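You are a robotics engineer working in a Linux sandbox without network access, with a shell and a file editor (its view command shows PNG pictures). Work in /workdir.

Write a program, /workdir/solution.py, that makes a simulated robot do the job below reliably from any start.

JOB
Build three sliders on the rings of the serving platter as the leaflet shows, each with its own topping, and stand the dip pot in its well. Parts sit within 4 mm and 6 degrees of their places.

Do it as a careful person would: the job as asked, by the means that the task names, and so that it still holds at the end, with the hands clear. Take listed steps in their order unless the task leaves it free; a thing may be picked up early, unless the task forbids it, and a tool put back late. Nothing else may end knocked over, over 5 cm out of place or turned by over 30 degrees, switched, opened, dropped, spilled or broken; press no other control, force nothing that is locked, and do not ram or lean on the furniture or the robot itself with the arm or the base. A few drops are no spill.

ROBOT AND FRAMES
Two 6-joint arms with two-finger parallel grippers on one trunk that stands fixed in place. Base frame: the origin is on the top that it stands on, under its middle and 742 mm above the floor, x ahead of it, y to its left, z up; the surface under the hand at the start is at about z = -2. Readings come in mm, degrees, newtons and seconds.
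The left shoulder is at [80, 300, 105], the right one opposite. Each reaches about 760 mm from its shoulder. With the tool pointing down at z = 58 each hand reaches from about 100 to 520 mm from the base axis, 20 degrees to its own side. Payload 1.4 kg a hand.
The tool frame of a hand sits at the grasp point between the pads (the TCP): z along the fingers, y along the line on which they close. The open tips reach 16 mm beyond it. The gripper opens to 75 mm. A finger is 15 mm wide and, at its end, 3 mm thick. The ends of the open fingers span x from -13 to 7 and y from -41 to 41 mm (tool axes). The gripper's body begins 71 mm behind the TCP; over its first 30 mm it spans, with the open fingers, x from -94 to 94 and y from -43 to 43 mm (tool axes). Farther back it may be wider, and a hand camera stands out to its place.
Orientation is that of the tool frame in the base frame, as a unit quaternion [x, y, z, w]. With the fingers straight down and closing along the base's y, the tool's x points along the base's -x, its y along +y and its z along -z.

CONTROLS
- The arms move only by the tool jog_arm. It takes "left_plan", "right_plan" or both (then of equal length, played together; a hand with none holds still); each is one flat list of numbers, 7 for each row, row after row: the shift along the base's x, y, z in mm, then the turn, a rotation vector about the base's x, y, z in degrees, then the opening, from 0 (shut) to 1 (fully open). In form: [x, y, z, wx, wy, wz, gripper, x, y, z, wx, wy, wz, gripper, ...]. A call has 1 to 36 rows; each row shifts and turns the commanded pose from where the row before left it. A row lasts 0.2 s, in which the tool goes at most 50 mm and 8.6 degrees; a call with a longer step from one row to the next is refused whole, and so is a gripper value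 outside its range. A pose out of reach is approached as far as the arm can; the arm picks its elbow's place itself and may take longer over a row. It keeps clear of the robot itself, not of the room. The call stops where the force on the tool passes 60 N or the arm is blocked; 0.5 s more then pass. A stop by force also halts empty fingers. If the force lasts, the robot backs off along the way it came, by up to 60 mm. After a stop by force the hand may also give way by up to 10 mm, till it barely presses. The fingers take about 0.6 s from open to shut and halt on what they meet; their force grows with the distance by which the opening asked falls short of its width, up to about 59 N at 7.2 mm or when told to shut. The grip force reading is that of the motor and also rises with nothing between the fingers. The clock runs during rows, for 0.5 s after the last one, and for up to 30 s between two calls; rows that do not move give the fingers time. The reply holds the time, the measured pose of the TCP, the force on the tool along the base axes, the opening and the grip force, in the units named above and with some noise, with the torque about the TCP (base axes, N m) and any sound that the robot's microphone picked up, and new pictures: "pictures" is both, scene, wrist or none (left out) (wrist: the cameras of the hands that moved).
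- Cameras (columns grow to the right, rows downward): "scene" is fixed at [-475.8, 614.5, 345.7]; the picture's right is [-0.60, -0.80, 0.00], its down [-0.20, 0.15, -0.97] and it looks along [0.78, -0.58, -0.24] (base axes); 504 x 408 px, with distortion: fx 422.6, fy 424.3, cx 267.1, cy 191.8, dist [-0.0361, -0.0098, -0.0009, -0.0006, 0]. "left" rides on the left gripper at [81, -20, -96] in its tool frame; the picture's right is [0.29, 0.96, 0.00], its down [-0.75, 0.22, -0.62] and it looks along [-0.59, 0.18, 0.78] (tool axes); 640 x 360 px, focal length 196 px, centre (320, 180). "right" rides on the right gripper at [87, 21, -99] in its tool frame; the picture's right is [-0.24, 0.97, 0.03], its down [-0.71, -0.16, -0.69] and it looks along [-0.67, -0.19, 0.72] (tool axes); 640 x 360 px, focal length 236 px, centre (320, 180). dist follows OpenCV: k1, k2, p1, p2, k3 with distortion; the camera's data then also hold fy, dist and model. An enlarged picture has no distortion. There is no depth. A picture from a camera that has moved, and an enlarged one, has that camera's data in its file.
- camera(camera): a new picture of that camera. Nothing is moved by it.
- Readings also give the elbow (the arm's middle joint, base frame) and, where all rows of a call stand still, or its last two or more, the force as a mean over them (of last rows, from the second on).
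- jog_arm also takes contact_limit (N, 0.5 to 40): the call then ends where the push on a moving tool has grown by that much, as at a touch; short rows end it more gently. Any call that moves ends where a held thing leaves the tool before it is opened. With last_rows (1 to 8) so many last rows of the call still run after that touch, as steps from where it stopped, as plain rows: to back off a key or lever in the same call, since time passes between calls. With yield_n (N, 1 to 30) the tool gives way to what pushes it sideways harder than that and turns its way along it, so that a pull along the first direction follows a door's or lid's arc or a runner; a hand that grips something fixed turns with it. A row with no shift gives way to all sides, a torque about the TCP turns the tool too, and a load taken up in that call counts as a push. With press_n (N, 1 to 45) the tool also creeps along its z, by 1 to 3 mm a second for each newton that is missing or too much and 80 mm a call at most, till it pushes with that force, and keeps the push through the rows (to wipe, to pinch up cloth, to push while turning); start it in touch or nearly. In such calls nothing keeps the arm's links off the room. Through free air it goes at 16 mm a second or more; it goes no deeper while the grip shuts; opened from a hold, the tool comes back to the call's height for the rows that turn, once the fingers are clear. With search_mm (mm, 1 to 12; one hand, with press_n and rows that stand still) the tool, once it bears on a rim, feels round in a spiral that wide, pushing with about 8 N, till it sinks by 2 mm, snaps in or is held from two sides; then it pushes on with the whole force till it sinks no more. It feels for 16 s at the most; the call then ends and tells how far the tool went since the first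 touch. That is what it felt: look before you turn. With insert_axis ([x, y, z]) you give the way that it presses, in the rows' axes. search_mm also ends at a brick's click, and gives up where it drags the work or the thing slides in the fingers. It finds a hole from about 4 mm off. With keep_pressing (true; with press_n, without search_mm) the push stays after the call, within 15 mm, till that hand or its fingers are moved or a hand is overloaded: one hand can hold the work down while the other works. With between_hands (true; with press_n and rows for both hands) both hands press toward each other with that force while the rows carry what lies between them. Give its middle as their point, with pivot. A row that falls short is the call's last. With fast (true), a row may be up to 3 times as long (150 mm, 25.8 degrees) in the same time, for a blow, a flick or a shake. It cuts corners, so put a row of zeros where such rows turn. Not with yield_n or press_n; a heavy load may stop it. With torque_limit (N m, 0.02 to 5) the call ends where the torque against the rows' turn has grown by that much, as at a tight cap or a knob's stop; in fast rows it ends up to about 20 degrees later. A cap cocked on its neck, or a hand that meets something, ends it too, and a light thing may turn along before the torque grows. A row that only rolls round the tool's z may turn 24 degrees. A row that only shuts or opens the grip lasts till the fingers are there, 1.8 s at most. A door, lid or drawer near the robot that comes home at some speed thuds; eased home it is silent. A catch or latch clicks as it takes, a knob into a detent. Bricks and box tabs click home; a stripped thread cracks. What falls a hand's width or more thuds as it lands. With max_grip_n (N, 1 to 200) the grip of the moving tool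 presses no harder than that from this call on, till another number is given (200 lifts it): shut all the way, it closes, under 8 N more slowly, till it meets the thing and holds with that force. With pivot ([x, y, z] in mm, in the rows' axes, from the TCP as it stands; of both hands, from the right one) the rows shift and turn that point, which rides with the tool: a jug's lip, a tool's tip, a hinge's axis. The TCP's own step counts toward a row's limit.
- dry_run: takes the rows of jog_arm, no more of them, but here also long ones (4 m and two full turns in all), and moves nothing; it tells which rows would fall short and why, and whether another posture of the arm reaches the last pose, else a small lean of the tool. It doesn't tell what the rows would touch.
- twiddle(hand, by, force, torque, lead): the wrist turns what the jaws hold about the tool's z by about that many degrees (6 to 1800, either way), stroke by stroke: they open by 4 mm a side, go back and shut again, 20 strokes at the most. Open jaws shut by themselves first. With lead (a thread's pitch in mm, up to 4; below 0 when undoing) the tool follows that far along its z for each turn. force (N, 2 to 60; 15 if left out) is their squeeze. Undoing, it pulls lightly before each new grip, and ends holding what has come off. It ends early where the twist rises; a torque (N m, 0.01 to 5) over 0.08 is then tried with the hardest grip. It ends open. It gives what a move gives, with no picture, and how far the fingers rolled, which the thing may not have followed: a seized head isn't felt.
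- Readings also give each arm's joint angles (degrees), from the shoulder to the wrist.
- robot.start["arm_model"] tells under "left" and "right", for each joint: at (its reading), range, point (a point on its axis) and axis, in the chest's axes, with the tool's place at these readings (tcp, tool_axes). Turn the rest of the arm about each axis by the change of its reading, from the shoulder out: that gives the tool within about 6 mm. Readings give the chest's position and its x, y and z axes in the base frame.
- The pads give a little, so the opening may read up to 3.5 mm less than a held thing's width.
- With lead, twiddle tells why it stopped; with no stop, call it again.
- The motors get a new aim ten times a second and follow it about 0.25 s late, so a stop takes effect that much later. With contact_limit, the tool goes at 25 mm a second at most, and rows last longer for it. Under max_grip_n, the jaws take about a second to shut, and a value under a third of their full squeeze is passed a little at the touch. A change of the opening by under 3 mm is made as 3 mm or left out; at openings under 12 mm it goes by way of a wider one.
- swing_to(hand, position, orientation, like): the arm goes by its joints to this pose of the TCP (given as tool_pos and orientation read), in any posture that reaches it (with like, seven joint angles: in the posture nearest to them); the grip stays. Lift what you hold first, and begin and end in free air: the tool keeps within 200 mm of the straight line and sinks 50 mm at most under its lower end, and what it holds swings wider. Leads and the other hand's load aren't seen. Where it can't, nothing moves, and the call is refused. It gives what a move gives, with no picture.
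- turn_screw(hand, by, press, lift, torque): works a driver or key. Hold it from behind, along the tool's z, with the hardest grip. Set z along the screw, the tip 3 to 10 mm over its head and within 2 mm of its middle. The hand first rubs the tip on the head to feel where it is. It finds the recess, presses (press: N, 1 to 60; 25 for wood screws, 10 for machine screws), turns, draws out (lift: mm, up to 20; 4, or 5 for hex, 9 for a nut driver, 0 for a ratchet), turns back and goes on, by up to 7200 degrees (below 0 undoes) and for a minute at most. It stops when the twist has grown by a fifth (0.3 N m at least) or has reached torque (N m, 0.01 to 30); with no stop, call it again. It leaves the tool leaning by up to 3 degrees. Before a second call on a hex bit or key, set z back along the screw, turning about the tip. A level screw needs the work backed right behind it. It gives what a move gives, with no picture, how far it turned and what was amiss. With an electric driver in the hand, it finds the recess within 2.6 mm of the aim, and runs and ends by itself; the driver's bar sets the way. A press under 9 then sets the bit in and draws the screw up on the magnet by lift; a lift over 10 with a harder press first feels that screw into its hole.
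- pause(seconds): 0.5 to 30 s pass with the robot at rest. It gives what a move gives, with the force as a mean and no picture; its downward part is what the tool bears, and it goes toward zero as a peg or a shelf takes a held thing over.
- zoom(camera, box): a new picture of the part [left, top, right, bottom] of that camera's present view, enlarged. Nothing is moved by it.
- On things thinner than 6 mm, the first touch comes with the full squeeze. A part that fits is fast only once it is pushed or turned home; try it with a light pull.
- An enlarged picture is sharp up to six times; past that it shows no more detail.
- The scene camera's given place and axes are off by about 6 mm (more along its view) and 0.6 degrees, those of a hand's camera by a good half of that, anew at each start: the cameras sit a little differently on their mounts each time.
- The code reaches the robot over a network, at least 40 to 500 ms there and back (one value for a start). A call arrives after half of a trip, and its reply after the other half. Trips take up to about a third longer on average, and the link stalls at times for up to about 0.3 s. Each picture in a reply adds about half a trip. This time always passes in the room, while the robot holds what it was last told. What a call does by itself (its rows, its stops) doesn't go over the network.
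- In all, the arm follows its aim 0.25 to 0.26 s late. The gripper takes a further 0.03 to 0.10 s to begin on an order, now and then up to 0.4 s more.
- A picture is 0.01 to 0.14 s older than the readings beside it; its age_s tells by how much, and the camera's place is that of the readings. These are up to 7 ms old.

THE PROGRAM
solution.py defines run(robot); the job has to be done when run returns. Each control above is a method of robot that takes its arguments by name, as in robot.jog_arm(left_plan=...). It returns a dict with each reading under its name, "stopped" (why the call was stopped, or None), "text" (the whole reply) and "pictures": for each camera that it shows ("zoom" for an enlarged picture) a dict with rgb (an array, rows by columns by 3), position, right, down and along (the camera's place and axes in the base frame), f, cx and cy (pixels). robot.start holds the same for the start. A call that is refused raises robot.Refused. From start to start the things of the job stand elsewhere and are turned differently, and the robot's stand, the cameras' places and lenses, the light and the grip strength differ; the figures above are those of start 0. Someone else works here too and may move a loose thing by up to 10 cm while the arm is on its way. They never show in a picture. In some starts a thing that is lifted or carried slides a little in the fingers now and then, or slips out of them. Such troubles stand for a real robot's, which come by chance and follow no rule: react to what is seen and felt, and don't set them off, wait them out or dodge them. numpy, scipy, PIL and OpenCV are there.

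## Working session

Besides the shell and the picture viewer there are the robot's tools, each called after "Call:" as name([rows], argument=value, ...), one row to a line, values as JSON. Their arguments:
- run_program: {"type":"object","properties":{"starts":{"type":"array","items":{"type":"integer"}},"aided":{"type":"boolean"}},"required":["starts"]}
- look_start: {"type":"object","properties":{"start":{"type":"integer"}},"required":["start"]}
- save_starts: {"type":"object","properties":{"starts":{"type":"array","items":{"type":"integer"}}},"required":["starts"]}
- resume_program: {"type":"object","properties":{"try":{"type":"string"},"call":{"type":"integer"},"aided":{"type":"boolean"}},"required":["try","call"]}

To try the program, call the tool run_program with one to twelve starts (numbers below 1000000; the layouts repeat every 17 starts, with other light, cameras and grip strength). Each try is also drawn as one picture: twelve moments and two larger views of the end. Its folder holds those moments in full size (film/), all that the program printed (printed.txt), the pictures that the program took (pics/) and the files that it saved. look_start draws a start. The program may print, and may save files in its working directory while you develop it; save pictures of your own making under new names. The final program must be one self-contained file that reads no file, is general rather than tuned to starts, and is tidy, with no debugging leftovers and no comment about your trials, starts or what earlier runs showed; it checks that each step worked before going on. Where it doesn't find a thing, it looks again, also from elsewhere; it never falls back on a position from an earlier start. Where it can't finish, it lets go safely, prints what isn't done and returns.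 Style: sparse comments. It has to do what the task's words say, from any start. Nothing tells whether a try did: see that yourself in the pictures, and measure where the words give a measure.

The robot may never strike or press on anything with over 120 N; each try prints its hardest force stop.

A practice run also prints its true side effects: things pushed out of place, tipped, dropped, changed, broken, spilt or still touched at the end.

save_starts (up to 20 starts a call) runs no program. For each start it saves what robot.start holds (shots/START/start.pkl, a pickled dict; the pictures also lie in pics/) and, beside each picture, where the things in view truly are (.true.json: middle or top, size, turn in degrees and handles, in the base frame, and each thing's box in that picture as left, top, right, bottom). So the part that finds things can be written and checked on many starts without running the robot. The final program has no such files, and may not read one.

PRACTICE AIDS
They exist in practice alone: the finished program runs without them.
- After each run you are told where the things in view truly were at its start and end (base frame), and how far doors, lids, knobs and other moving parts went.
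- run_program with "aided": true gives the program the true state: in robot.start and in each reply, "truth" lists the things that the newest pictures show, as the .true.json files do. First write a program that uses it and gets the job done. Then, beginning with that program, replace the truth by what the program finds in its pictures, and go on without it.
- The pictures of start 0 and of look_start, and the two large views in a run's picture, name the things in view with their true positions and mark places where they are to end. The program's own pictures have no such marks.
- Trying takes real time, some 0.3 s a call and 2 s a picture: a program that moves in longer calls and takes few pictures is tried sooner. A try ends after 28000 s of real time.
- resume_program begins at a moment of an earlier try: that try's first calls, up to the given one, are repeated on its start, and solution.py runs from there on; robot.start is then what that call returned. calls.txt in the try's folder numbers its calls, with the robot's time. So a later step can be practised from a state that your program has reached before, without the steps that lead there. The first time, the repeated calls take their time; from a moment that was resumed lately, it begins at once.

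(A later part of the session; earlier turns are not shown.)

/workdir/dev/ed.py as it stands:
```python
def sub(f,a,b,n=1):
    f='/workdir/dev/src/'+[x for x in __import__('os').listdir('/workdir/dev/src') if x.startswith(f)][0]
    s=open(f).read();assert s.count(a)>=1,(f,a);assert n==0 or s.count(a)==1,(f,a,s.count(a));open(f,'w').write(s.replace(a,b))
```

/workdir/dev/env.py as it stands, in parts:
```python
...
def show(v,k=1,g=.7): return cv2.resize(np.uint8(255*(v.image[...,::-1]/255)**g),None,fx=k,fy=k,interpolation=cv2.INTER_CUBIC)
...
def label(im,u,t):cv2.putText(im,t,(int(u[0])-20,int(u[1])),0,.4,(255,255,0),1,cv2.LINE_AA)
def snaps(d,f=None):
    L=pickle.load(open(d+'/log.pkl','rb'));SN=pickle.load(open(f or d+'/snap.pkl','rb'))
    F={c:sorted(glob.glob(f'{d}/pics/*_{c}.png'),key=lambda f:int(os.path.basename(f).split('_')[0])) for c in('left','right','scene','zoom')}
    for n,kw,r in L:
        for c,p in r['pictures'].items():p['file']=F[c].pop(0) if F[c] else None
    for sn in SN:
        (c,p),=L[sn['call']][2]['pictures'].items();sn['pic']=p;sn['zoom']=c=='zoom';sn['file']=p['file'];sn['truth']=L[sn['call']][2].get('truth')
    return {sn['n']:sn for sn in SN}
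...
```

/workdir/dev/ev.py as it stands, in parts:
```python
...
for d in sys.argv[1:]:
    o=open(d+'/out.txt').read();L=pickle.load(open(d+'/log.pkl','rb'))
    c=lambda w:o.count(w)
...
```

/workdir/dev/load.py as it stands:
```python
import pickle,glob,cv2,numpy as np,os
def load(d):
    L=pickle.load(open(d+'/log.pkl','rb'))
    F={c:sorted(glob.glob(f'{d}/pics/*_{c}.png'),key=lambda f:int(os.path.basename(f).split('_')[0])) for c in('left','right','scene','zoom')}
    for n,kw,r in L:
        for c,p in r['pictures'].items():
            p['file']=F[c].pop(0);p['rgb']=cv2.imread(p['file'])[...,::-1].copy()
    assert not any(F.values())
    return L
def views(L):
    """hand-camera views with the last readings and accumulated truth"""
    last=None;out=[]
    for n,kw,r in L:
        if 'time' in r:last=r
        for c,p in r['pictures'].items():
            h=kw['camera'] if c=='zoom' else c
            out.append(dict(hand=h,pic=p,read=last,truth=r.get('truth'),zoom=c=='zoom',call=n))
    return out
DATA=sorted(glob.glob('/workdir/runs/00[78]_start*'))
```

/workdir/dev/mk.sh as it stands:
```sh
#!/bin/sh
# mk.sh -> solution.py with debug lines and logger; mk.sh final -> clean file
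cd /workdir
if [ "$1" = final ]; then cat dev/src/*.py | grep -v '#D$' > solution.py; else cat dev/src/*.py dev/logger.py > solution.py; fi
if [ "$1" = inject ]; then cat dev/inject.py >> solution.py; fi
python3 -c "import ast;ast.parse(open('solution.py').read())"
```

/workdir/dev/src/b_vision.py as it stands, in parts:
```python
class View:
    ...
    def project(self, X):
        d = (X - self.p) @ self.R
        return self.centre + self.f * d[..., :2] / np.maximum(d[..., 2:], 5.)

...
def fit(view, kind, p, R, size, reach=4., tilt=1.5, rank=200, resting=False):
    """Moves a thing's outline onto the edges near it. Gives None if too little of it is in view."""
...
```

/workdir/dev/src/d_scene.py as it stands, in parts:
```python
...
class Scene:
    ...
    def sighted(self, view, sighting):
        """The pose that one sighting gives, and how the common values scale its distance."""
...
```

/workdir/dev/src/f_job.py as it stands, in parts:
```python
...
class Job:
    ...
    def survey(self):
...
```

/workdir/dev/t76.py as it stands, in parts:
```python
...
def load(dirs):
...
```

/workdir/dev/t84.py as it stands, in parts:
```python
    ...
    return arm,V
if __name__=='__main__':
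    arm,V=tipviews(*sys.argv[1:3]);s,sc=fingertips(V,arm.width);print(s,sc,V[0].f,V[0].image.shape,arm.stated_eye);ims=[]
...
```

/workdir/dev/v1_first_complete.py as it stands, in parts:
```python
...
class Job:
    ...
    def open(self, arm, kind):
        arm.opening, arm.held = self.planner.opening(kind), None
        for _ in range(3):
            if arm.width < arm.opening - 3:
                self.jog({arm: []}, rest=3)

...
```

View /workdir/dev/m1.png

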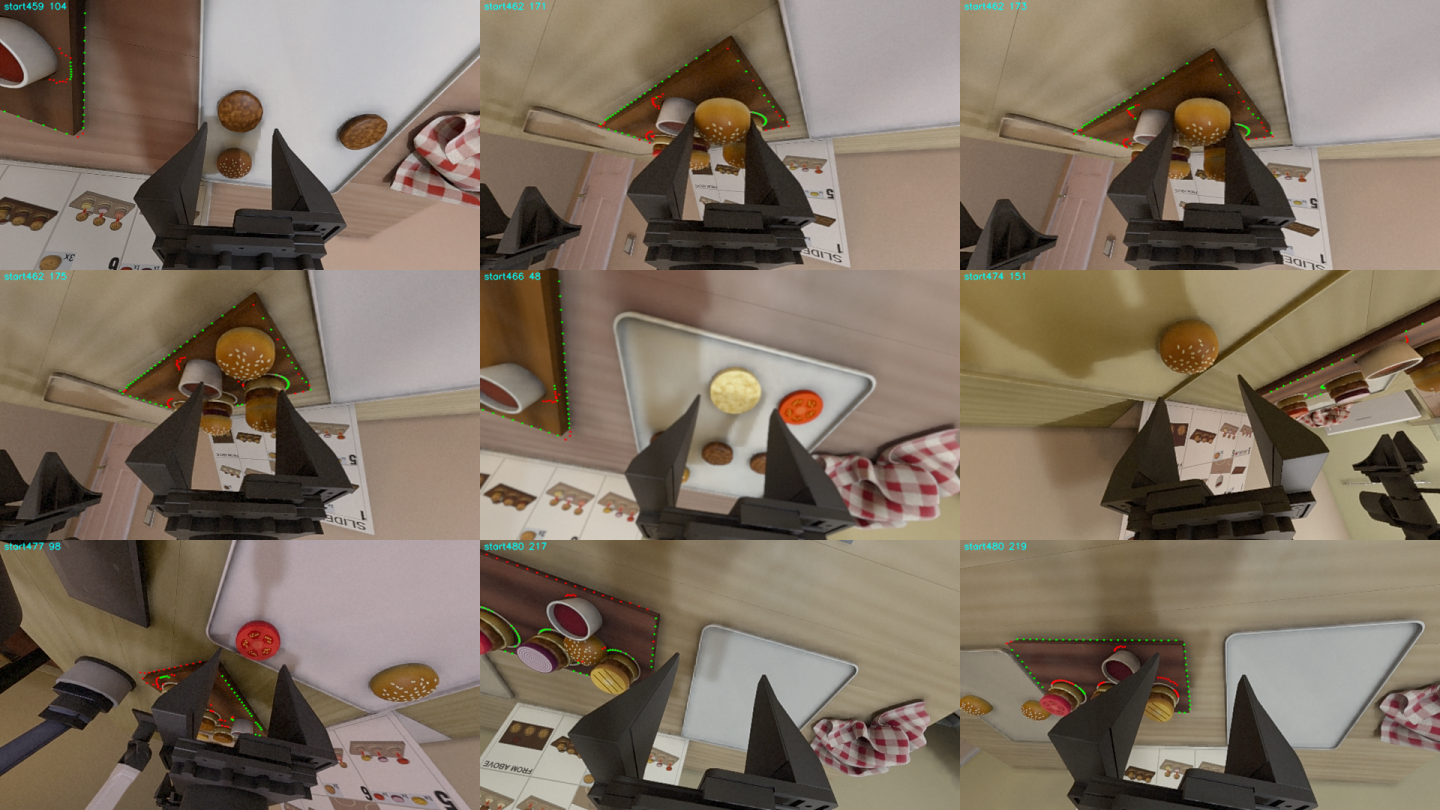

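```bash
cd /workdir && python - <<'EOF'
import sys; sys.path.insert(0,'/workdir/dev')
from ed import sub
sub('d', '''        found = fit(view, 'platter', p, R, self.size, 8., rank=0)
''', '''        fits = [fit(view, 'platter', p, R, self.size, reach, rank=0) for reach in (3., 8.)]
        found = max(filter(None, fits), key=lambda found: found.match, default=None)
''')
EOF
sh dev/mk.sh && echo ok
```

```text
ok
```

Call:
run_program(starts=[489,506,493,494,495,496,497,498,499,500,501,502], aided=true)

```text
start 489: the program ran to its end; ended at 734 s after 693 calls; force stops 0; side effects: none; picture: runs/051_start489/film.png
truly, at the start (base frame, mm): serving platter middle [274.0, 179.0, 0.0], turned 171.0 degrees; bottom bun middle [255.0, -236.0, 3.0], turned -117.0 degrees; fried patty middle [442.0, 510.0, 2.0], turned -97.0 degrees; tomato slice middle [337.0, 532.0, 0.0], turned -7.0 degrees; sesame top bun middle [361.0, -152.0, 9.0], turned -139.0 degrees; bottom bun middle [322.0, 453.0, 3.0], turned 153.0 degrees; fried patty middle [433.0, 430.0, 2.0], turned -47.0 degrees; onion slice middle [244.0, -306.0, 0.0], turned -48.0 degrees; sesame top bun middle [376.0, -232.0, 9.0], turned 114.0 degrees; bottom bun middle [332.0, 355.0, 3.0], turned 67.0 degrees; fried patty middle [423.0, 350.0, 2.0], turned 3.0 degrees; pineapple slice middle [266.0, -147.0, 0.0], turned 2.0 degrees; sesame top bun middle [503.0, 346.0, 9.0], turned 105.0 degrees; dip pot middle [355.0, -303.0, 13.0], turned 34.0 degrees; cream tray middle [341.0, -238.0, -3.0], turned -98.0 degrees; white tray middle [419.0, 432.0, -3.0], turned -97.0 degrees
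truly, at the end (base frame, mm): serving platter middle [274.0, 179.0, 0.0], turned 171.0 degrees; bottom bun middle [279.0, 210.0, 17.0], turned -107.0 degrees; fried patty middle [375.0, 195.0, 31.0], turned 176.0 degrees; tomato slice middle [374.0, 195.0, 43.0], turned -95.0 degrees; sesame top bun middle [376.0, 195.0, 62.0], turned -93.0 degrees; bottom bun middle [184.0, 224.0, 17.0], turned 135.0 degrees; fried patty middle [279.0, 209.0, 32.0], turned -67.0 degrees; onion slice middle [279.0, 211.0, 44.0], turned 45.0 degrees; sesame top bun middle [279.0, 211.0, 62.0], turned 160.0 degrees; bottom bun middle [374.0, 195.0, 17.0], turned 39.0 degrees; fried patty middle [185.0, 224.0, 32.0], turned -2.0 degrees; pineapple slice middle [185.0, 224.0, 44.0], turned 71.0 degrees; sesame top bun middle [184.0, 225.0, 63.0], turned 99.0 degrees; dip pot middle [220.0, 142.0, 21.0], turned 86.0 degrees; cream tray middle [341.0, -238.0, -3.0], turned -98.0 degrees; white tray middle [419.0, 432.0, -3.0], turned -97.0 degrees
The platter is complete.

start 506: the program ran to its end; ended at 576 s after 542 calls; force stops 0; side effects: none; picture: runs/051_start506/film.png
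truly, at the start (base frame, mm): serving platter middle [274.0, 179.0, 0.0], turned 171.0 degrees; fried patty middle [442.0, 510.0, 2.0], turned -97.0 degrees; tomato slice middle [337.0, 532.0, 0.0], turned -7.0 degrees; sesame top bun middle [361.0, -152.0, 9.0], turned -139.0 degrees; bottom bun middle [322.0, 453.0, 3.0], turned 153.0 degrees; fried patty middle [433.0, 430.0, 2.0], turned -47.0 degrees; onion slice middle [244.0, -306.0, 0.0], turned -48.0 degrees; sesame top bun middle [376.0, -232.0, 9.0], turned 114.0 degrees; bottom bun middle [332.0, 355.0, 3.0], turned 67.0 degrees; fried patty middle [423.0, 350.0, 2.0], turned 3.0 degrees; pineapple slice middle [266.0, -147.0, 0.0], turned 2.0 degrees; sesame top bun middle [503.0, 346.0, 9.0], turned 105.0 degrees; dip pot middle [355.0, -303.0, 13.0], turned 34.0 degrees; cream tray middle [341.0, -238.0, -3.0], turned -98.0 degrees; white tray middle [419.0, 432.0, -3.0], turned -97.0 degrees; slider platter leaflet middle [653.0, 80.0, 124.0], turned -96.0 degrees
truly, at the end (base frame, mm): serving platter middle [274.0, 179.0, 0.0], turned 171.0 degrees; bottom bun middle [281.0, 210.0, 17.0], turned -109.0 degrees; fried patty middle [374.0, 197.0, 31.0], turned 176.0 degrees; tomato slice middle [374.0, 196.0, 43.0], turned -96.0 degrees; sesame top bun middle [374.0, 196.0, 62.0], turned -123.0 degrees; bottom bun middle [184.0, 224.0, 17.0], turned 124.0 degrees; fried patty middle [281.0, 209.0, 32.0], turned -67.0 degrees; onion slice middle [280.0, 210.0, 44.0], turned 50.0 degrees; sesame top bun middle [280.0, 212.0, 62.0], turned 174.0 degrees; bottom bun middle [376.0, 195.0, 17.0], turned 47.0 degrees; fried patty middle [184.0, 224.0, 32.0], turned -4.0 degrees; pineapple slice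 middle [182.0, 225.0, 44.0], turned 116.0 degrees; sesame top bun middle [183.0, 225.0, 63.0], turned 100.0 degrees; dip pot middle [219.0, 142.0, 21.0], turned 84.0 degrees; cream tray middle [341.0, -238.0, -3.0], turned -98.0 degrees; white tray middle [419.0, 432.0, -3.0], turned -97.0 degrees
The platter is complete.

start 493: the program ran to its end; ended at 642 s after 439 calls; force stops 0; side effects: none; picture: runs/051_start493/film.png
truly, at the start (base frame, mm): serving platter middle [270.0, 80.0, 6.0], turned -17.0 degrees; bottom bun middle [213.0, 454.0, 9.0], turned -145.0 degrees; fried patty middle [320.0, 460.0, 8.0], turned -84.0 degrees; tomato slice middle [270.0, -280.0, 6.0], turned 22.0 degrees; sesame top bun middle [423.0, 320.0, 14.0], turned 149.0 degrees; bottom bun middle [204.0, 366.0, 9.0], turned 16.0 degrees; fried patty middle [328.0, 382.0, 8.0], turned -34.0 degrees; onion slice middle [308.0, -369.0, 6.0], turned -29.0 degrees; sesame top bun middle [375.0, -274.0, 14.0], turned -150.0 degrees; bottom bun middle [253.0, 291.0, 9.0], turned 72.0 degrees; fried patty middle [336.0, 304.0, 8.0], turned 16.0 degrees; pineapple slice middle [278.0, -215.0, 6.0], turned 21.0 degrees; sesame top bun middle [390.0, -349.0, 14.0], turned -59.0 degrees; dip pot middle [386.0, -179.0, 18.0], turned -52.0 degrees; cream tray middle [376.0, -276.0, 3.0], turned -79.0 degrees; white tray middle [314.0, 381.0, 3.0], turned -84.0 degrees
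truly, at the end (base frame, mm): serving platter middle [270.0, 80.0, 6.0], turned -17.0 degrees; bottom bun middle [349.0, 26.0, 22.0], turned 106.0 degrees; sesame top bun middle [260.0, 52.0, 65.0], turned 95.0 degrees; fried patty middle [349.0, 26.0, 36.0], turned -95.0 degrees; sesame top bun middle [172.0, 78.0, 64.0], turned -84.0 degrees; pineapple slice middle [350.0, 27.0, 47.0], turned 18.0 degrees; sesame top bun middle [350.0, 27.0, 65.0], turned -1.0 degrees; dip pot middle [325.0, 107.0, 26.0], turned -17.0 degrees; white tray middle [314.0, 381.0, 3.0], turned -84.0 degrees; cream tray middle [376.0, -276.0, 3.0], turned -79.0 degrees; napkin middle [279.0, 643.0, 23.0], its own corners [[311.0, 692.0, -2.0], [154.0, 647.0, 6.0], [318.0, 577.0, 34.0], [405.0, 612.0, 0.0]], 21% lying open
The platter is complete.

start 494: the program ran to its end; ended at 191 s after 61 calls; force stops 0; side effects: none; picture: runs/051_start494/film.png
truly, at the start (base frame, mm): serving platter middle [251.0, 17.0, 2.0], turned -44.0 degrees; bottom bun middle [255.0, 424.0, 5.0], turned 77.0 degrees; fried patty middle [345.0, 416.0, 4.0], turned -91.0 degrees; tomato slice middle [233.0, 242.0, 2.0], turned -155.0 degrees; sesame top bun middle [419.0, 279.0, 11.0], turned 18.0 degrees; bottom bun middle [253.0, 317.0, 5.0], turned 155.0 degrees; fried patty middle [344.0, 337.0, 4.0], turned -41.0 degrees; onion slice middle [254.0, -417.0, 2.0], turned -42.0 degrees; sesame top bun middle [337.0, -340.0, 11.0], turned 169.0 degrees; bottom bun middle [237.0, -343.0, 5.0], turned -175.0 degrees; fried patty middle [342.0, 259.0, 4.0], turned 9.0 degrees; pineapple slice middle [260.0, -259.0, 2.0], turned 8.0 degrees; sesame top bun middle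 [338.0, -428.0, 11.0], turned -91.0 degrees; dip pot middle [372.0, -265.0, 15.0], turned 100.0 degrees; cream tray middle [341.0, -341.0, -2.0], turned -92.0 degrees; white tray middle [330.0, 338.0, -2.0], turned -91.0 degrees
truly, at the end (base frame, mm): serving platter middle [251.0, 17.0, 2.0], turned -44.0 degrees; bottom bun middle [255.0, 424.0, 5.0], turned 77.0 degrees; fried patty middle [345.0, 416.0, 4.0], turned -91.0 degrees; tomato slice middle [233.0, 242.0, 2.0], turned -155.0 degrees; sesame top bun middle [419.0, 279.0, 11.0], turned 18.0 degrees; bottom bun middle [253.0, 317.0, 5.0], turned 155.0 degrees; fried patty middle [344.0, 337.0, 4.0], turned -41.0 degrees; onion slice middle [254.0, -417.0, 2.0], turned -42.0 degrees; sesame top bun middle [337.0, -340.0, 11.0], turned 169.0 degrees; bottom bun middle [237.0, -343.0, 5.0], turned -175.0 degrees; fried patty middle [342.0, 259.0, 4.0], turned 9.0 degrees; pineapple slice middle [260.0, -259.0, 2.0], turned 8.0 degrees; sesame top bun middle [338.0, -428.0, 11.0], turned -91.0 degrees; dip pot middle [372.0, -265.0, 15.0], turned 100.0 degrees; white tray middle [330.0, 338.0, -2.0], turned -91.0 degrees; cream tray middle [341.0, -341.0, -2.0], turned -92.0 degrees
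Stopped: not found: patty. Not in place: dip pot, bottom bun, bottom bun, bottom bun, patty, patty, patty, tomato, onion

start 495: the program ran to its end; ended at 530 s after 485 calls; force stops 0; side effects: none; picture: runs/051_start495/film.png
truly, at the start (base frame, mm): serving platter middle [297.0, -193.0, 3.0], turned -155.0 degrees; bottom bun middle [278.0, 200.0, 6.0], turned 159.0 degrees; fried patty middle [358.0, 218.0, 5.0], turned -88.0 degrees; tomato slice middle [272.0, 129.0, 3.0], turned 36.0 degrees; sesame top bun middle [357.0, -422.0, 11.0], turned 26.0 degrees; bottom bun middle [249.0, -494.0, 6.0], turned 180.0 degrees; fried patty middle [361.0, 134.0, 5.0], turned -38.0 degrees; onion slice middle [278.0, -582.0, 3.0], turned -38.0 degrees; sesame top bun middle [372.0, -520.0, 11.0], turned 52.0 degrees; bottom bun middle [245.0, 46.0, 6.0], turned -113.0 degrees; fried patty middle [363.0, 51.0, 5.0], turned 12.0 degrees; pineapple slice middle [273.0, -415.0, 3.0], turned 12.0 degrees; sesame top bun middle [450.0, 56.0, 11.0], turned 112.0 degrees; dip pot middle [357.0, -586.0, 15.0], turned 94.0 degrees; napkin middle [335.0, 400.0, 19.0], its own corners [[370.0, 447.0, -6.0], [211.0, 411.0, 2.0], [369.0, 332.0, 30.0], [459.0, 361.0, -4.0]], 21% lying open; cream tray middle [365.0, -496.0, 0.0], turned -88.0 degrees
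truly, at the end (base frame, mm): serving platter middle [297.0, -193.0, 3.0], turned -155.0 degrees; bottom bun middle [283.0, -165.0, 19.0], turned 145.0 degrees; fried patty middle [369.0, -125.0, 33.0], turned -127.0 degrees; tomato slice middle [371.0, -125.0, 45.0], turned 3.0 degrees; sesame top bun middle [198.0, -207.0, 65.0], turned 51.0 degrees; bottom bun middle [368.0, -124.0, 19.0], turned -126.0 degrees; fried patty middle [282.0, -164.0, 34.0], turned -74.0 degrees; onion slice middle [284.0, -165.0, 45.0], turned 44.0 degrees; sesame top bun middle [285.0, -165.0, 64.0], turned 115.0 degrees; bottom bun middle [197.0, -207.0, 19.0], turned -160.0 degrees; fried patty middle [198.0, -207.0, 34.0], turned -24.0 degrees; pineapple slice middle [198.0, -206.0, 46.0], turned 53.0 degrees; sesame top bun middle [370.0, -125.0, 63.0], turned 90.0 degrees; dip pot middle [273.0, -252.0, 23.0], turned 160.0 degrees; napkin middle [335.0, 400.0, 19.0], its own corners [[370.0, 447.0, -6.0], [211.0, 411.0, 2.0], [369.0, 332.0, 30.0], [459.0, 361.0, -4.0]], 21% lying open; cream tray middle [365.0, -496.0, 0.0], turned -88.0 degrees
The platter is complete.

start 496: the program ran to its end; ended at 556 s after 453 calls; force stops 0; side effects: none; picture: runs/051_start496/film.png
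truly, at the start (base frame, mm): serving platter middle [344.0, -207.0, 9.0], turned 95.0 degrees; bottom bun middle [262.0, -552.0, 12.0], turned 62.0 degrees; fried patty middle [375.0, 190.0, 11.0], turned -90.0 degrees; tomato slice middle [279.0, 175.0, 8.0], turned -55.0 degrees; sesame top bun middle [349.0, -613.0, 18.0], turned -92.0 degrees; bottom bun middle [265.0, 96.0, 12.0], turned 63.0 degrees; fried patty middle [376.0, 108.0, 11.0], turned -40.0 degrees; onion slice middle [263.0, -622.0, 8.0], turned -38.0 degrees; sesame top bun middle [371.0, -542.0, 18.0], turned 102.0 degrees; bottom bun middle [300.0, 19.0, 12.0], turned -160.0 degrees; fried patty middle [376.0, 26.0, 11.0], turned 10.0 degrees; pineapple slice middle [258.0, -459.0, 9.0], turned 12.0 degrees; sesame top bun middle [463.0, 64.0, 18.0], turned 68.0 degrees; dip pot middle [373.0, -454.0, 22.0], turned 25.0 degrees; napkin middle [351.0, 369.0, 25.0], its own corners [[388.0, 415.0, 0.0], [227.0, 385.0, 8.0], [383.0, 299.0, 35.0], [473.0, 325.0, 2.0]], 21% lying open; cream tray middle [348.0, -538.0, 5.0], turned -88.0 degrees
truly, at the end (base frame, mm): serving platter middle [344.0, -207.0, 9.0], turned 95.0 degrees; bottom bun middle [384.0, -304.0, 26.0], turned 110.0 degrees; fried patty middle [368.0, -105.0, 41.0], turned -123.0 degrees; tomato slice middle [384.0, -305.0, 54.0], turned -129.0 degrees; sesame top bun middle [370.0, -105.0, 74.0], turned -9.0 degrees; bottom bun middle [368.0, -106.0, 26.0], turned 34.0 degrees; fried patty middle [377.0, -206.0, 41.0], turned -75.0 degrees; onion slice middle [376.0, -206.0, 54.0], turned 45.0 degrees; sesame top bun middle [376.0, -206.0, 73.0], turned 176.0 degrees; bottom bun middle [376.0, -206.0, 26.0], turned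 164.0 degrees; fried patty middle [384.0, -305.0, 41.0], turned -55.0 degrees; pineapple slice middle [368.0, -104.0, 54.0], turned 81.0 degrees; sesame top bun middle [385.0, -306.0, 73.0], turned -63.0 degrees; dip pot middle [295.0, -161.0, 30.0], turned 82.0 degrees; napkin middle [351.0, 369.0, 25.0], its own corners [[388.0, 415.0, 0.0], [227.0, 385.0, 8.0], [383.0, 299.0, 35.0], [473.0, 325.0, 2.0]], 21% lying open; cream tray middle [348.0, -538.0, 5.0], turned -88.0 degrees
The platter is complete.

start 497: the program ran to its end; ended at 531 s after 418 calls; force stops 0; side effects: none; picture: runs/051_start497/film.png
truly, at the start (base frame, mm): serving platter middle [303.0, 52.0, 8.0], turned 85.0 degrees; bottom bun middle [316.0, 468.0, 11.0], turned -94.0 degrees; fried patty middle [398.0, 478.0, 10.0], turned -90.0 degrees; tomato slice middle [283.0, 313.0, 8.0], turned -115.0 degrees; sesame top bun middle [386.0, -179.0, 17.0], turned -92.0 degrees; bottom bun middle [295.0, 385.0, 11.0], turned -111.0 degrees; fried patty middle [398.0, 398.0, 10.0], turned -40.0 degrees; onion slice middle [290.0, -327.0, 8.0], turned -42.0 degrees; sesame top bun middle [377.0, -252.0, 17.0], turned -86.0 degrees; bottom bun middle [285.0, -253.0, 11.0], turned 175.0 degrees; fried patty middle [398.0, 318.0, 10.0], turned 10.0 degrees; pineapple slice middle [295.0, -167.0, 8.0], turned 8.0 degrees; sesame top bun middle [364.0, -332.0, 17.0], turned 117.0 degrees; dip pot middle [480.0, 321.0, 21.0], turned 145.0 degrees; cream tray middle [378.0, -250.0, 5.0], turned -92.0 degrees; white tray middle [383.0, 398.0, 5.0], turned -90.0 degrees
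truly, at the end (base frame, mm): serving platter middle [303.0, 52.0, 8.0], turned 85.0 degrees; bottom bun middle [342.0, 145.0, 25.0], turned -158.0 degrees; fried patty middle [343.0, 145.0, 40.0], turned 164.0 degrees; tomato slice middle [325.0, -47.0, 51.0], turned 150.0 degrees; sesame top bun middle [340.0, 145.0, 71.0], turned -84.0 degrees; bottom bun middle [334.0, 51.0, 25.0], turned -177.0 degrees; fried patty middle [326.0, -46.0, 39.0], turned -98.0 degrees; onion slice middle [333.0, 50.0, 51.0], turned 21.0 degrees; sesame top bun middle [333.0, 50.0, 70.0], turned -24.0 degrees; bottom bun middle [326.0, -46.0, 25.0], turned -152.0 degrees; fried patty middle [333.0, 51.0, 40.0], turned -24.0 degrees; pineapple slice middle [342.0, 146.0, 52.0], turned 43.0 degrees; sesame top bun middle [324.0, -46.0, 70.0], turned -153.0 degrees; dip pot middle [261.0, 104.0, 29.0], turned 100.0 degrees; white tray middle [383.0, 398.0, 5.0], turned -90.0 degrees; cream tray middle [378.0, -250.0, 5.0], turned -92.0 degrees
The platter is complete.

start 498: the program ran to its end; ended at 553 s after 413 calls; force stops 0; side effects: none; picture: runs/051_start498/film.png
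truly, at the start (base frame, mm): serving platter middle [248.0, 113.0, 8.0], turned -25.0 degrees; bottom bun middle [187.0, 523.0, 11.0], turned -151.0 degrees; fried patty middle [280.0, 526.0, 10.0], turned -83.0 degrees; tomato slice middle [246.0, -246.0, 8.0], turned -152.0 degrees; sesame top bun middle [409.0, 385.0, 17.0], turned -170.0 degrees; bottom bun middle [173.0, 448.0, 11.0], turned 99.0 degrees; fried patty middle [290.0, 442.0, 10.0], turned -33.0 degrees; onion slice middle [271.0, -330.0, 8.0], turned -34.0 degrees; sesame top bun middle [356.0, -166.0, 17.0], turned -49.0 degrees; bottom bun middle [190.0, 341.0, 11.0], turned -130.0 degrees; fried patty middle [300.0, 359.0, 10.0], turned 17.0 degrees; sesame top bun middle [396.0, -298.0, 17.0], turned -108.0 degrees; dip pot middle [384.0, -224.0, 20.0], turned -136.0 degrees; cream tray middle [352.0, -237.0, 5.0], turned -84.0 degrees; slider platter leaflet middle [572.0, 159.0, 132.0], turned -83.0 degrees; white tray middle [275.0, 441.0, 5.0], turned -83.0 degrees
truly, at the end (base frame, mm): serving platter middle [248.0, 113.0, 8.0], turned -25.0 degrees; bottom bun middle [320.0, 47.0, 24.0], turned 99.0 degrees; fried patty middle [150.0, 123.0, 38.0], turned 174.0 degrees; tomato slice middle [150.0, 123.0, 50.0], turned -70.0 degrees; sesame top bun middle [152.0, 124.0, 68.0], turned 140.0 degrees; bottom bun middle [236.0, 85.0, 24.0], turned -30.0 degrees; fried patty middle [236.0, 85.0, 38.0], turned -119.0 degrees; onion slice middle [235.0, 85.0, 50.0], turned 61.0 degrees; sesame top bun middle [235.0, 86.0, 68.0], turned -8.0 degrees; bottom bun middle [150.0, 123.0, 24.0], turned 109.0 degrees; fried patty middle [320.0, 48.0, 38.0], turned -44.0 degrees; pineapple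 slice middle [320.0, 47.0, 50.0], turned 33.0 degrees; sesame top bun middle [320.0, 47.0, 69.0], turned -56.0 degrees; dip pot middle [308.0, 133.0, 28.0], turned -58.0 degrees; white tray middle [275.0, 441.0, 5.0], turned -83.0 degrees; cream tray middle [352.0, -237.0, 5.0], turned -84.0 degrees
The platter is complete.

start 499: the program ran to its end; ended at 645 s after 440 calls; force stops 0; side effects: none; picture: runs/051_start499/film.png
truly, at the start (base frame, mm): serving platter middle [242.0, 42.0, 5.0], turned -8.0 degrees; bottom bun middle [249.0, 431.0, 8.0], turned 130.0 degrees; fried patty middle [361.0, 443.0, 7.0], turned -88.0 degrees; tomato slice middle [284.0, 350.0, 5.0], turned -59.0 degrees; sesame top bun middle [448.0, 296.0, 14.0], turned 179.0 degrees; bottom bun middle [307.0, -324.0, 8.0], turned 99.0 degrees; fried patty middle [365.0, 361.0, 7.0], turned -38.0 degrees; onion slice middle [307.0, -398.0, 5.0], turned -47.0 degrees; sesame top bun middle [410.0, -330.0, 14.0], turned -55.0 degrees; bottom bun middle [255.0, 278.0, 8.0], turned -147.0 degrees; fried patty middle [368.0, 278.0, 7.0], turned 12.0 degrees; pineapple slice middle [328.0, -235.0, 6.0], turned 3.0 degrees; sesame top bun middle [402.0, -419.0, 14.0], turned 159.0 degrees; dip pot middle [422.0, -256.0, 18.0], turned 32.0 degrees; cream tray middle [405.0, -328.0, 2.0], turned -97.0 degrees; white tray middle [350.0, 360.0, 2.0], turned -88.0 degrees
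truly, at the end (base frame, mm): serving platter middle [242.0, 42.0, 5.0], turned -8.0 degrees; bottom bun middle [237.0, 10.0, 22.0], turned 40.0 degrees; fried patty middle [237.0, 11.0, 37.0], turned 160.0 degrees; tomato slice middle [140.0, 26.0, 49.0], turned -124.0 degrees; sesame top bun middle [141.0, 25.0, 68.0], turned 97.0 degrees; bottom bun middle [141.0, 27.0, 22.0], turned 170.0 degrees; fried patty middle [141.0, 26.0, 37.0], turned -91.0 degrees; onion slice middle [237.0, 11.0, 49.0], turned 22.0 degrees; sesame top bun middle [236.0, 12.0, 68.0], turned 10.0 degrees; bottom bun middle [334.0, -3.0, 22.0], turned 180.0 degrees; fried patty middle [334.0, -4.0, 37.0], turned -31.0 degrees; pineapple slice middle [334.0, -3.0, 49.0], turned 6.0 degrees; sesame top bun middle [333.0, -1.0, 69.0], turned -86.0 degrees; dip pot middle [297.0, 80.0, 26.0], turned 83.0 degrees; white tray middle [350.0, 360.0, 2.0], turned -88.0 degrees; cream tray middle [405.0, -328.0, 2.0], turned -97.0 degrees
The platter is complete.

start 500: the program ran to its end; ended at 477 s after 440 calls; force stops 0; side effects: none; picture: runs/051_start500/film.png
truly, at the start (base frame, mm): serving platter middle [236.0, 23.0, 5.0], turned -22.0 degrees; bottom bun middle [262.0, -320.0, 8.0], turned 168.0 degrees; fried patty middle [395.0, 375.0, 7.0], turned -94.0 degrees; tomato slice middle [273.0, 376.0, 5.0], turned 6.0 degrees; sesame top bun middle [331.0, -253.0, 14.0], turned -84.0 degrees; bottom bun middle [263.0, 294.0, 8.0], turned 102.0 degrees; fried patty middle [389.0, 292.0, 7.0], turned -44.0 degrees; onion slice middle [238.0, -413.0, 5.0], turned -44.0 degrees; sesame top bun middle [473.0, 220.0, 14.0], turned -120.0 degrees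; bottom bun middle [291.0, 223.0, 8.0], turned 5.0 degrees; fried patty middle [384.0, 209.0, 7.0], turned 6.0 degrees; pineapple slice middle [249.0, -247.0, 6.0], turned 6.0 degrees; sesame top bun middle [337.0, -325.0, 14.0], turned -87.0 degrees; dip pot middle [351.0, -419.0, 18.0], turned -143.0 degrees; white tray middle [375.0, 293.0, 2.0], turned -94.0 degrees; cream tray middle [332.0, -336.0, 2.0], turned -94.0 degrees
truly, at the end (base frame, mm): serving platter middle [236.0, 23.0, 5.0], turned -22.0 degrees; bottom bun middle [311.0, -41.0, 22.0], turned -159.0 degrees; fried patty middle [225.0, -6.0, 36.0], turned -158.0 degrees; sesame top bun middle [313.0, -41.0, 67.0], turned -90.0 degrees; bottom bun middle [224.0, -4.0, 22.0], turned 41.0 degrees; fried patty middle [312.0, -41.0, 36.0], turned -96.0 degrees; onion slice middle [224.0, -6.0, 48.0], turned 49.0 degrees; sesame top bun middle [224.0, -7.0, 66.0], turned 179.0 degrees; bottom bun middle [137.0, 29.0, 21.0], turned -12.0 degrees; fried patty middle [136.0, 30.0, 36.0], turned 45.0 degrees; pineapple slice middle [313.0, -40.0, 48.0], turned 4.0 degrees; sesame top bun middle [137.0, 32.0, 65.0], turned 21.0 degrees; dip pot middle [296.0, 44.0, 25.0], turned -64.0 degrees; cream tray middle [332.0, -336.0, 2.0], turned -94.0 degrees; white tray middle [375.0, 293.0, 2.0], turned -94.0 degrees; napkin middle [381.0, 548.0, 22.0], its own corners [[420.0, 592.0, -3.0], [258.0, 571.0, 5.0], [409.0, 477.0, 32.0], [500.0, 497.0, -1.0]], 21% lying open
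The platter is complete.

start 501: the program ran to its end; ended at 617 s after 507 calls; force stops 0; side effects: none; picture: runs/051_start501/film.png
truly, at the start (base frame, mm): serving platter middle [332.0, 128.0, 7.0], turned 16.0 degrees; bottom bun middle [326.0, 503.0, 9.0], turned 175.0 degrees; fried patty middle [419.0, 497.0, 8.0], turned -95.0 degrees; tomato slice middle [288.0, 345.0, 6.0], turned -7.0 degrees; sesame top bun middle [362.0, -221.0, 15.0], turned 97.0 degrees; bottom bun middle [324.0, 415.0, 9.0], turned 157.0 degrees; fried patty middle [411.0, 413.0, 8.0], turned -45.0 degrees; onion slice middle [238.0, -287.0, 6.0], turned -45.0 degrees; sesame top bun middle [494.0, 366.0, 15.0], turned 114.0 degrees; bottom bun middle [256.0, -209.0, 9.0], turned 59.0 degrees; fried patty middle [403.0, 330.0, 8.0], turned 5.0 degrees; pineapple slice middle [254.0, -121.0, 7.0], turned 5.0 degrees; sesame top bun middle [352.0, -307.0, 15.0], turned 75.0 degrees; dip pot middle [359.0, -150.0, 20.0], turned -59.0 degrees; white tray middle [396.0, 415.0, 3.0], turned -96.0 degrees; cream tray middle [335.0, -212.0, 3.0], turned -95.0 degrees
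truly, at the end (base frame, mm): serving platter middle [332.0, 128.0, 7.0], turned 16.0 degrees; bottom bun middle [342.0, 97.0, 24.0], turned 98.0 degrees; fried patty middle [437.0, 124.0, 39.0], turned 169.0 degrees; tomato slice middle [246.0, 71.0, 51.0], turned -78.0 degrees; sesame top bun middle [247.0, 71.0, 70.0], turned 167.0 degrees; bottom bun middle [437.0, 124.0, 24.0], turned 117.0 degrees; fried patty middle [246.0, 71.0, 39.0], turned -97.0 degrees; onion slice middle [339.0, 96.0, 51.0], turned 37.0 degrees; sesame top bun middle [340.0, 97.0, 70.0], turned 77.0 degrees; bottom bun middle [245.0, 71.0, 24.0], turned 98.0 degrees; fried patty middle [341.0, 98.0, 39.0], turned -28.0 degrees; pineapple slice middle [437.0, 125.0, 52.0], turned 45.0 degrees; sesame top bun middle [438.0, 125.0, 71.0], turned -123.0 degrees; dip pot middle [369.0, 186.0, 28.0], turned -25.0 degrees; white tray middle [396.0, 415.0, 3.0], turned -96.0 degrees; cream tray middle [335.0, -212.0, 3.0], turned -95.0 degrees
The platter is complete.

start 502: the program ran to its end; ended at 563 s after 431 calls; force stops 0; side effects: none; picture: runs/051_start502/film.png
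truly, at the start (base frame, mm): serving platter middle [312.0, -80.0, 1.0], turned -157.0 degrees; bottom bun middle [297.0, -393.0, 4.0], turned 36.0 degrees; fried patty middle [358.0, 329.0, 3.0], turned -87.0 degrees; tomato slice middle [241.0, 327.0, 1.0], turned 137.0 degrees; sesame top bun middle [384.0, -320.0, 10.0], turned -126.0 degrees; bottom bun middle [252.0, 244.0, 4.0], turned -12.0 degrees; fried patty middle [363.0, 247.0, 3.0], turned -37.0 degrees; onion slice middle [295.0, -475.0, 1.0], turned -41.0 degrees; sesame top bun middle [458.0, 211.0, 10.0], turned 150.0 degrees; bottom bun middle [271.0, 170.0, 4.0], turned -32.0 degrees; fried patty middle [368.0, 165.0, 3.0], turned 13.0 degrees; pineapple slice middle [298.0, -311.0, 1.0], turned 9.0 degrees; sesame top bun middle [399.0, -462.0, 10.0], turned 16.0 degrees; dip pot middle [410.0, -392.0, 14.0], turned 3.0 degrees; white tray middle [348.0, 246.0, -2.0], turned -87.0 degrees; cream tray middle [385.0, -395.0, -2.0], turned -91.0 degrees
truly, at the end (base frame, mm): serving platter middle [312.0, -80.0, 1.0], turned -157.0 degrees; bottom bun middle [389.0, -13.0, 18.0], turned 109.0 degrees; fried patty middle [389.0, -12.0, 33.0], turned -96.0 degrees; tomato slice middle [388.0, -13.0, 45.0], turned 35.0 degrees; sesame top bun middle [210.0, -87.0, 65.0], turned -65.0 degrees; bottom bun middle [299.0, -50.0, 18.0], turned -52.0 degrees; fried patty middle [208.0, -89.0, 33.0], turned -95.0 degrees; sesame top bun middle [299.0, -50.0, 64.0], turned 97.0 degrees; bottom bun middle [208.0, -87.0, 18.0], turned -67.0 degrees; fried patty middle [300.0, -51.0, 33.0], turned 12.0 degrees; pineapple slice middle [209.0, -88.0, 45.0], turned 98.0 degrees; sesame top bun middle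 [389.0, -13.0, 64.0], turned 63.0 degrees; dip pot middle [285.0, -139.0, 22.0], turned 93.0 degrees; napkin middle [331.0, 508.0, 17.0], its own corners [[365.0, 556.0, -7.0], [207.0, 517.0, 0.0], [367.0, 440.0, 28.0], [455.0, 471.0, -6.0]], 21% lying open; cream tray middle [385.0, -395.0, -2.0], turned -91.0 degrees; white tray middle [348.0, 246.0, -2.0], turned -87.0 degrees
The platter is complete.
```

```bash
cd /workdir && export OMP_NUM_THREADS=1 OPENBLAS_NUM_THREADS=1 && python dev/ev.py runs/051_* | tail -30; cat runs/051_start494/out.txt | cut -c1-200 | head -30; ls runs/051_start494/pics | head -80 | tr '\n' ' '
cat > dev/t93.py <<'EOF'
# survey replay of one run: votes
import sys,glob,os,pickle,io,contextlib;sys.path.insert(0,'/workdir/dev')
from env import *
def replay(d,n=80):
    L=pickle.load(open(d+'/log.pkl','rb'))[:n]
    F={c:sorted(glob.glob(f'{d}/pics/*_{c}.png'),key=lambda f:int(os.path.basename(f).split('_')[0])) for c in('left','right','scene','zoom')}
    for n,kw,r in L:
        for c,p in r['pictures'].items():p['rgb']=cv2.imread(F[c].pop(0))[...,::-1].copy()
    class Rb:
        class Refused(Exception):pass
        start=L[0][2];i=0
        def __getattr__(s,n):
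            def f(**kw):
                s.i+=1;assert L[s.i][0]==n and L[s.i][1].get('pictures')==kw.get('pictures'),(s.i,n,L[s.i][0]);return L[s.i][2]
            return f
    job=Job(Rb())
    try:job.survey()
    except (Unfinished,AssertionError) as e:print(repr(e))
    return job
if __name__=='__main__':
    job=replay(sys.argv[1]);S=job.scene
    for t,v in S.votes.items():print(t.kind,t.p,{k:round(float(x),2) for k,x in v.items() if x>.02})
    ims=[]
    for v in [v for v in S.views if v.arm.name==sys.argv[2]][:6]:
        im=show(v)
        for s,sc in v.detections:label(im,v.project(S.sighted(v,s)[0]),f'{s.kind[:3]} {max(sc.values()):.2f}')
        ims.append(im)
    cv2.imwrite('/workdir/dev/m1.png',np.vstack([np.hstack(ims[i:i+2]) for i in range(0,len(ims),2)]))
EOF
python dev/t93.py runs/051_start494 left | tail -25
```

```text
051_start489 | The platter is complete. | plans 25 stock 1 moved 1 found 1 shift 0 !! 5 notseen 0 t 734.1
      bot 0.8 fri 0.2 tom 0.8 ses 1.2 | bot 0.3 fri 1.3 oni 0.7 ses 0.7 | bot 1.7 fri 2.4 pin 2.4 ses 1.0 | dip 1.1
051_start493 | The platter is complete. | plans 14 stock 1 moved 1 found 0 shift 0 !! 0 notseen 0 t 641.8
      bot 1.5 fri 1.2 tom 2.1 ses 2.1 | bot 0.5 fri 0.5 oni 0.5 ses 1.4 | bot 1.2 fri 1.2 pin 2.6 ses 2.6 | dip 0.9
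051_start494 | Stopped: not found: patty. Not in place: dip pot, bottom bun, bottom b | plans 0 stock 5 moved 0 found 0 shift 0 !! 0 notseen 0 t 191.4
       |  |  | 
051_start495 | The platter is complete. | plans 15 stock 1 moved 0 found 2 shift 0 !! 4 notseen 0 t 530.4
      bot 2.2 fri 1.1 tom 1.0 ses 0.3 | bot 0.9 fri 2.1 oni 0.2 ses 1.1 | bot 2.1 fri 2.0 pin 1.0 ses 2.0 | dip 0.9
051_start496 | The platter is complete. | plans 14 stock 1 moved 0 found 0 shift 0 !! 1 notseen 0 t 555.5
      bot 1.5 fri 1.6 tom 1.6 ses 1.7 | bot 2.0 fri 1.9 oni 2.0 ses 2.0 | bot 2.1 fri 1.1 pin 0.1 ses 2.3 | dip 1.4
051_start497 | The platter is complete. | plans 13 stock 1 moved 0 found 0 shift 0 !! 0 notseen 0 t 531.2
      bot 0.7 fri 0.7 tom 1.0 ses 2.1 | bot 1.8 fri 2.2 oni 1.5 ses 1.5 | bot 0.8 fri 0.4 pin 1.1 ses 2.8 | dip 2.1
051_start498 | The platter is complete. | plans 13 stock 1 moved 1 found 0 shift 0 !! 0 notseen 0 t 552.8
      bot 1.9 fri 1.9 tom 1.9 ses 1.8 | bot 1.0 fri 1.0 oni 0.4 ses 0.7 | bot 1.2 fri 2.1 pin 1.2 ses 1.2 | dip 1.0
051_start499 | The platter is complete. | plans 14 stock 1 moved 0 found 0 shift 0 !! 0 notseen 0 t 644.7
      bot 2.9 fri 1.9 tom 2.3 ses 0.9 | bot 0.8 fri 0.7 oni 0.7 ses 2.2 | bot 0.0 fri 1.0 pin 0.0 ses 2.2 | dip 0.8
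051_start500 | The platter is complete. | plans 14 stock 1 moved 0 found 0 shift 0 !! 0 notseen 0 t 476.6
      bot 0.8 fri 1.3 tom 2.3 ses 2.3 | bot 1.6 fri 0.7 oni 0.7 ses 1.6 | bot 0.8 fri 0.4 pin 1.5 ses 1.3 | dip 1.4
051_start501 | The platter is complete. | plans 17 stock 1 moved 0 found 0 shift 0 !! 0 notseen 0 t 616.4
      bot 1.6 fri 1.4 tom 1.4 ses 1.8 | bot 1.1 fri 1.1 oni 2.1 ses 0.9 | bot 1.0 fri 1.0 pin 1.2 ses 2.1 | dip 2.1
051_start502 | The platter is complete. | plans 14 stock 1 moved 0 found 1 shift 0 !! 2 notseen 0 t 562.6
      bot 0.7 fri 0.7 tom 1.5 ses 0.7 | bot 0.8 fri 0.6 oni 0.8 ses 0.8 | bot 2.4 fri 1.6 pin 1.0 ses 1.8 | dip 1.4
051_start506 | The platter is complete. | plans 17 stock 1 moved 0 found 0 shift 0 !! 0 notseen 0 t 576.3
      bot 1.2 fri 2.0 tom 1.2 ses 1.2 | bot 2.1 fri 2.4 oni 1.1 ses 2.0 | bot 1.7 fri 1.7 pin 1.2 ses 0.5 | dip 0.6
      tip residual [ 0.1 -0.9 -0.2  1. ] [0.87, 0.91]
   tips left [ 4.  -0.1 -2.5] 0.87
      tip residual [ 0.1  0.8 -0.1 -0.7] [0.9, 0.89]
   tips right [-2.3  0.6 -0.4] 0.89
platter evidence [598. 602. 930.]
stock ['patty'] [-2.9  3.9  1. ] 1.0189020981393813
platter evidence [ 545.  710.  993. 1009. 1536.]
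stock ['patty'] [-3.4  3.9  1. ] 1.0175590911392463
platter evidence [ 776.  991. 1342. 1394. 2147.]
stock ['patty'] [-3.6  3.9  1. ] 1.01645544547576
platter evidence [ 954. 1220. 1635. 1711. 2693.]
stock ['patty'] [-3.8  4.   1. ] 1.01638020750084
platter evidence [1269. 1609. 2084. 2210. 3467.]
stock ['patty'] [-3.9  4.   1. ] 1.0162431549143034
Stopped: not found: patty. Not in place: dip pot, bottom bun, bottom bun, bottom bun, patty, patty, patty, tomato, onion, pineapple, top bun, top bun, top bun
000_left.json 000_left.png 000_right.json 000_right.png 000_scene.json 000_scene.png 002_zoom.json 002_zoom.png 003_zoom.json 003_zoom.png 005_zoom.json 005_zoom.png 007_zoom.json 007_zoom.png 009_zoom.json 009_zoom.png 010_zoom.json 010_zoom.png 013_zoom.json 013_zoom.png 014_zoom.json 014_zoom.png 016_zoom.json 016_zoom.png 017_zoom.json 017_zoom.png 019_zoom.json 019_zoom.png 020_zoom.json 020_zoom.png 021_left.json 021_left.png 021_right.json 021_right.png 023_left.json 023_left.png 023_right.json 023_right.png 024_left.json 024_left.png 024_right.json 024_right.png 025_left.json 025_left.png 025_right.json 025_right.png 027_left.json 027_left.png 027_right.json 027_right.png 028_left.json 028_left.png 028_right.json 028_right.png 031_left.json 031_left.png 033_left.json 033_left.png 034_left.json 034_left.png 037_right.json 037_right.png 039_right.json 039_right.png 040_right.json 040_right.png 045_left.json 045_left.png 047_left.json 047_left.png 048_left.json 048_left.png 051_right.json 051_right.png 053_right.json 053_right.png 054_right.json 054_right.png 058_left.json 058_left.png dip pot [ 367.97 -268.81   -2.33] {'dip pot': 10.33, 'patty': 0.69, 'tomato': 0.31, 'onion': 0.08, 'top bun': 0.02}
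bottom bun [255.18 421.39  -2.31] {'bottom bun': 5.89, 'onion': 0.15, 'top bun': 0.1}
onion [ 250.32 -420.75   -2.4 ] {'tomato': 0.03, 'onion': 6.84}
top bun [ 333.55 -344.23   -2.19] {'top bun': 7.73}
bottom bun [252.76 315.15  -2.29] {'bottom bun': 3.76, 'onion': 0.1, 'top bun': 0.12}
top bun [418.12 276.05  -2.42] {'top bun': 7.62}
top bun [ 333.34 -431.99   -2.21] {'top bun': 7.67}
pineapple [ 256.73 -262.23   -2.26] {'patty': 0.02, 'pineapple': 3.96}
tomato [233.25 239.98  -2.37] {'tomato': 2.38}
bottom bun [ 233.18 -346.37   -2.26] {'bottom bun': 3.15, 'onion': 0.12, 'top bun': 0.03}
onion [400.5  617.99  -2.24] {'onion': 0.55}
onion [258.75 594.51  -2.28] {'tomato': 0.26, 'onion': 0.46, 'top bun': 0.02}
patty [422.99 638.55  -2.27] {'patty': 0.26, 'top bun': 0.03}
onion [381.18 660.85  -2.26] {'bottom bun': 0.05, 'tomato': 0.02, 'onion': 0.6}
onion [329.96 662.03  -2.27] {'onion': 0.27, 'top bun': 0.02}
onion [ 511.02 -170.12   -2.27] {'onion': 0.12}
onion [316.2   11.32  -2.18] {'patty': 0.07, 'tomato': 0.04, 'onion': 0.65}
onion [326.07 501.79  -2.26] {'tomato': 0.08, 'onion': 0.24}
onion [419.01 562.88  -2.26] {'onion': 0.14}
onion [321.04 533.22  -2.28] {'onion': 0.07}
top bun [330.44 583.37  -2.28] {'top bun': 0.06}
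onion [574.15 -93.03  -2.27] {'onion': 0.05}
top bun [282.23 634.05  -2.28] {'onion': 0.03, 'top bun': 0.04}
onion [570.85 161.73  -2.28] {'onion': 0.03}
bottom bun [350.68 637.6   -2.26] {'bottom bun': 0.03}
```

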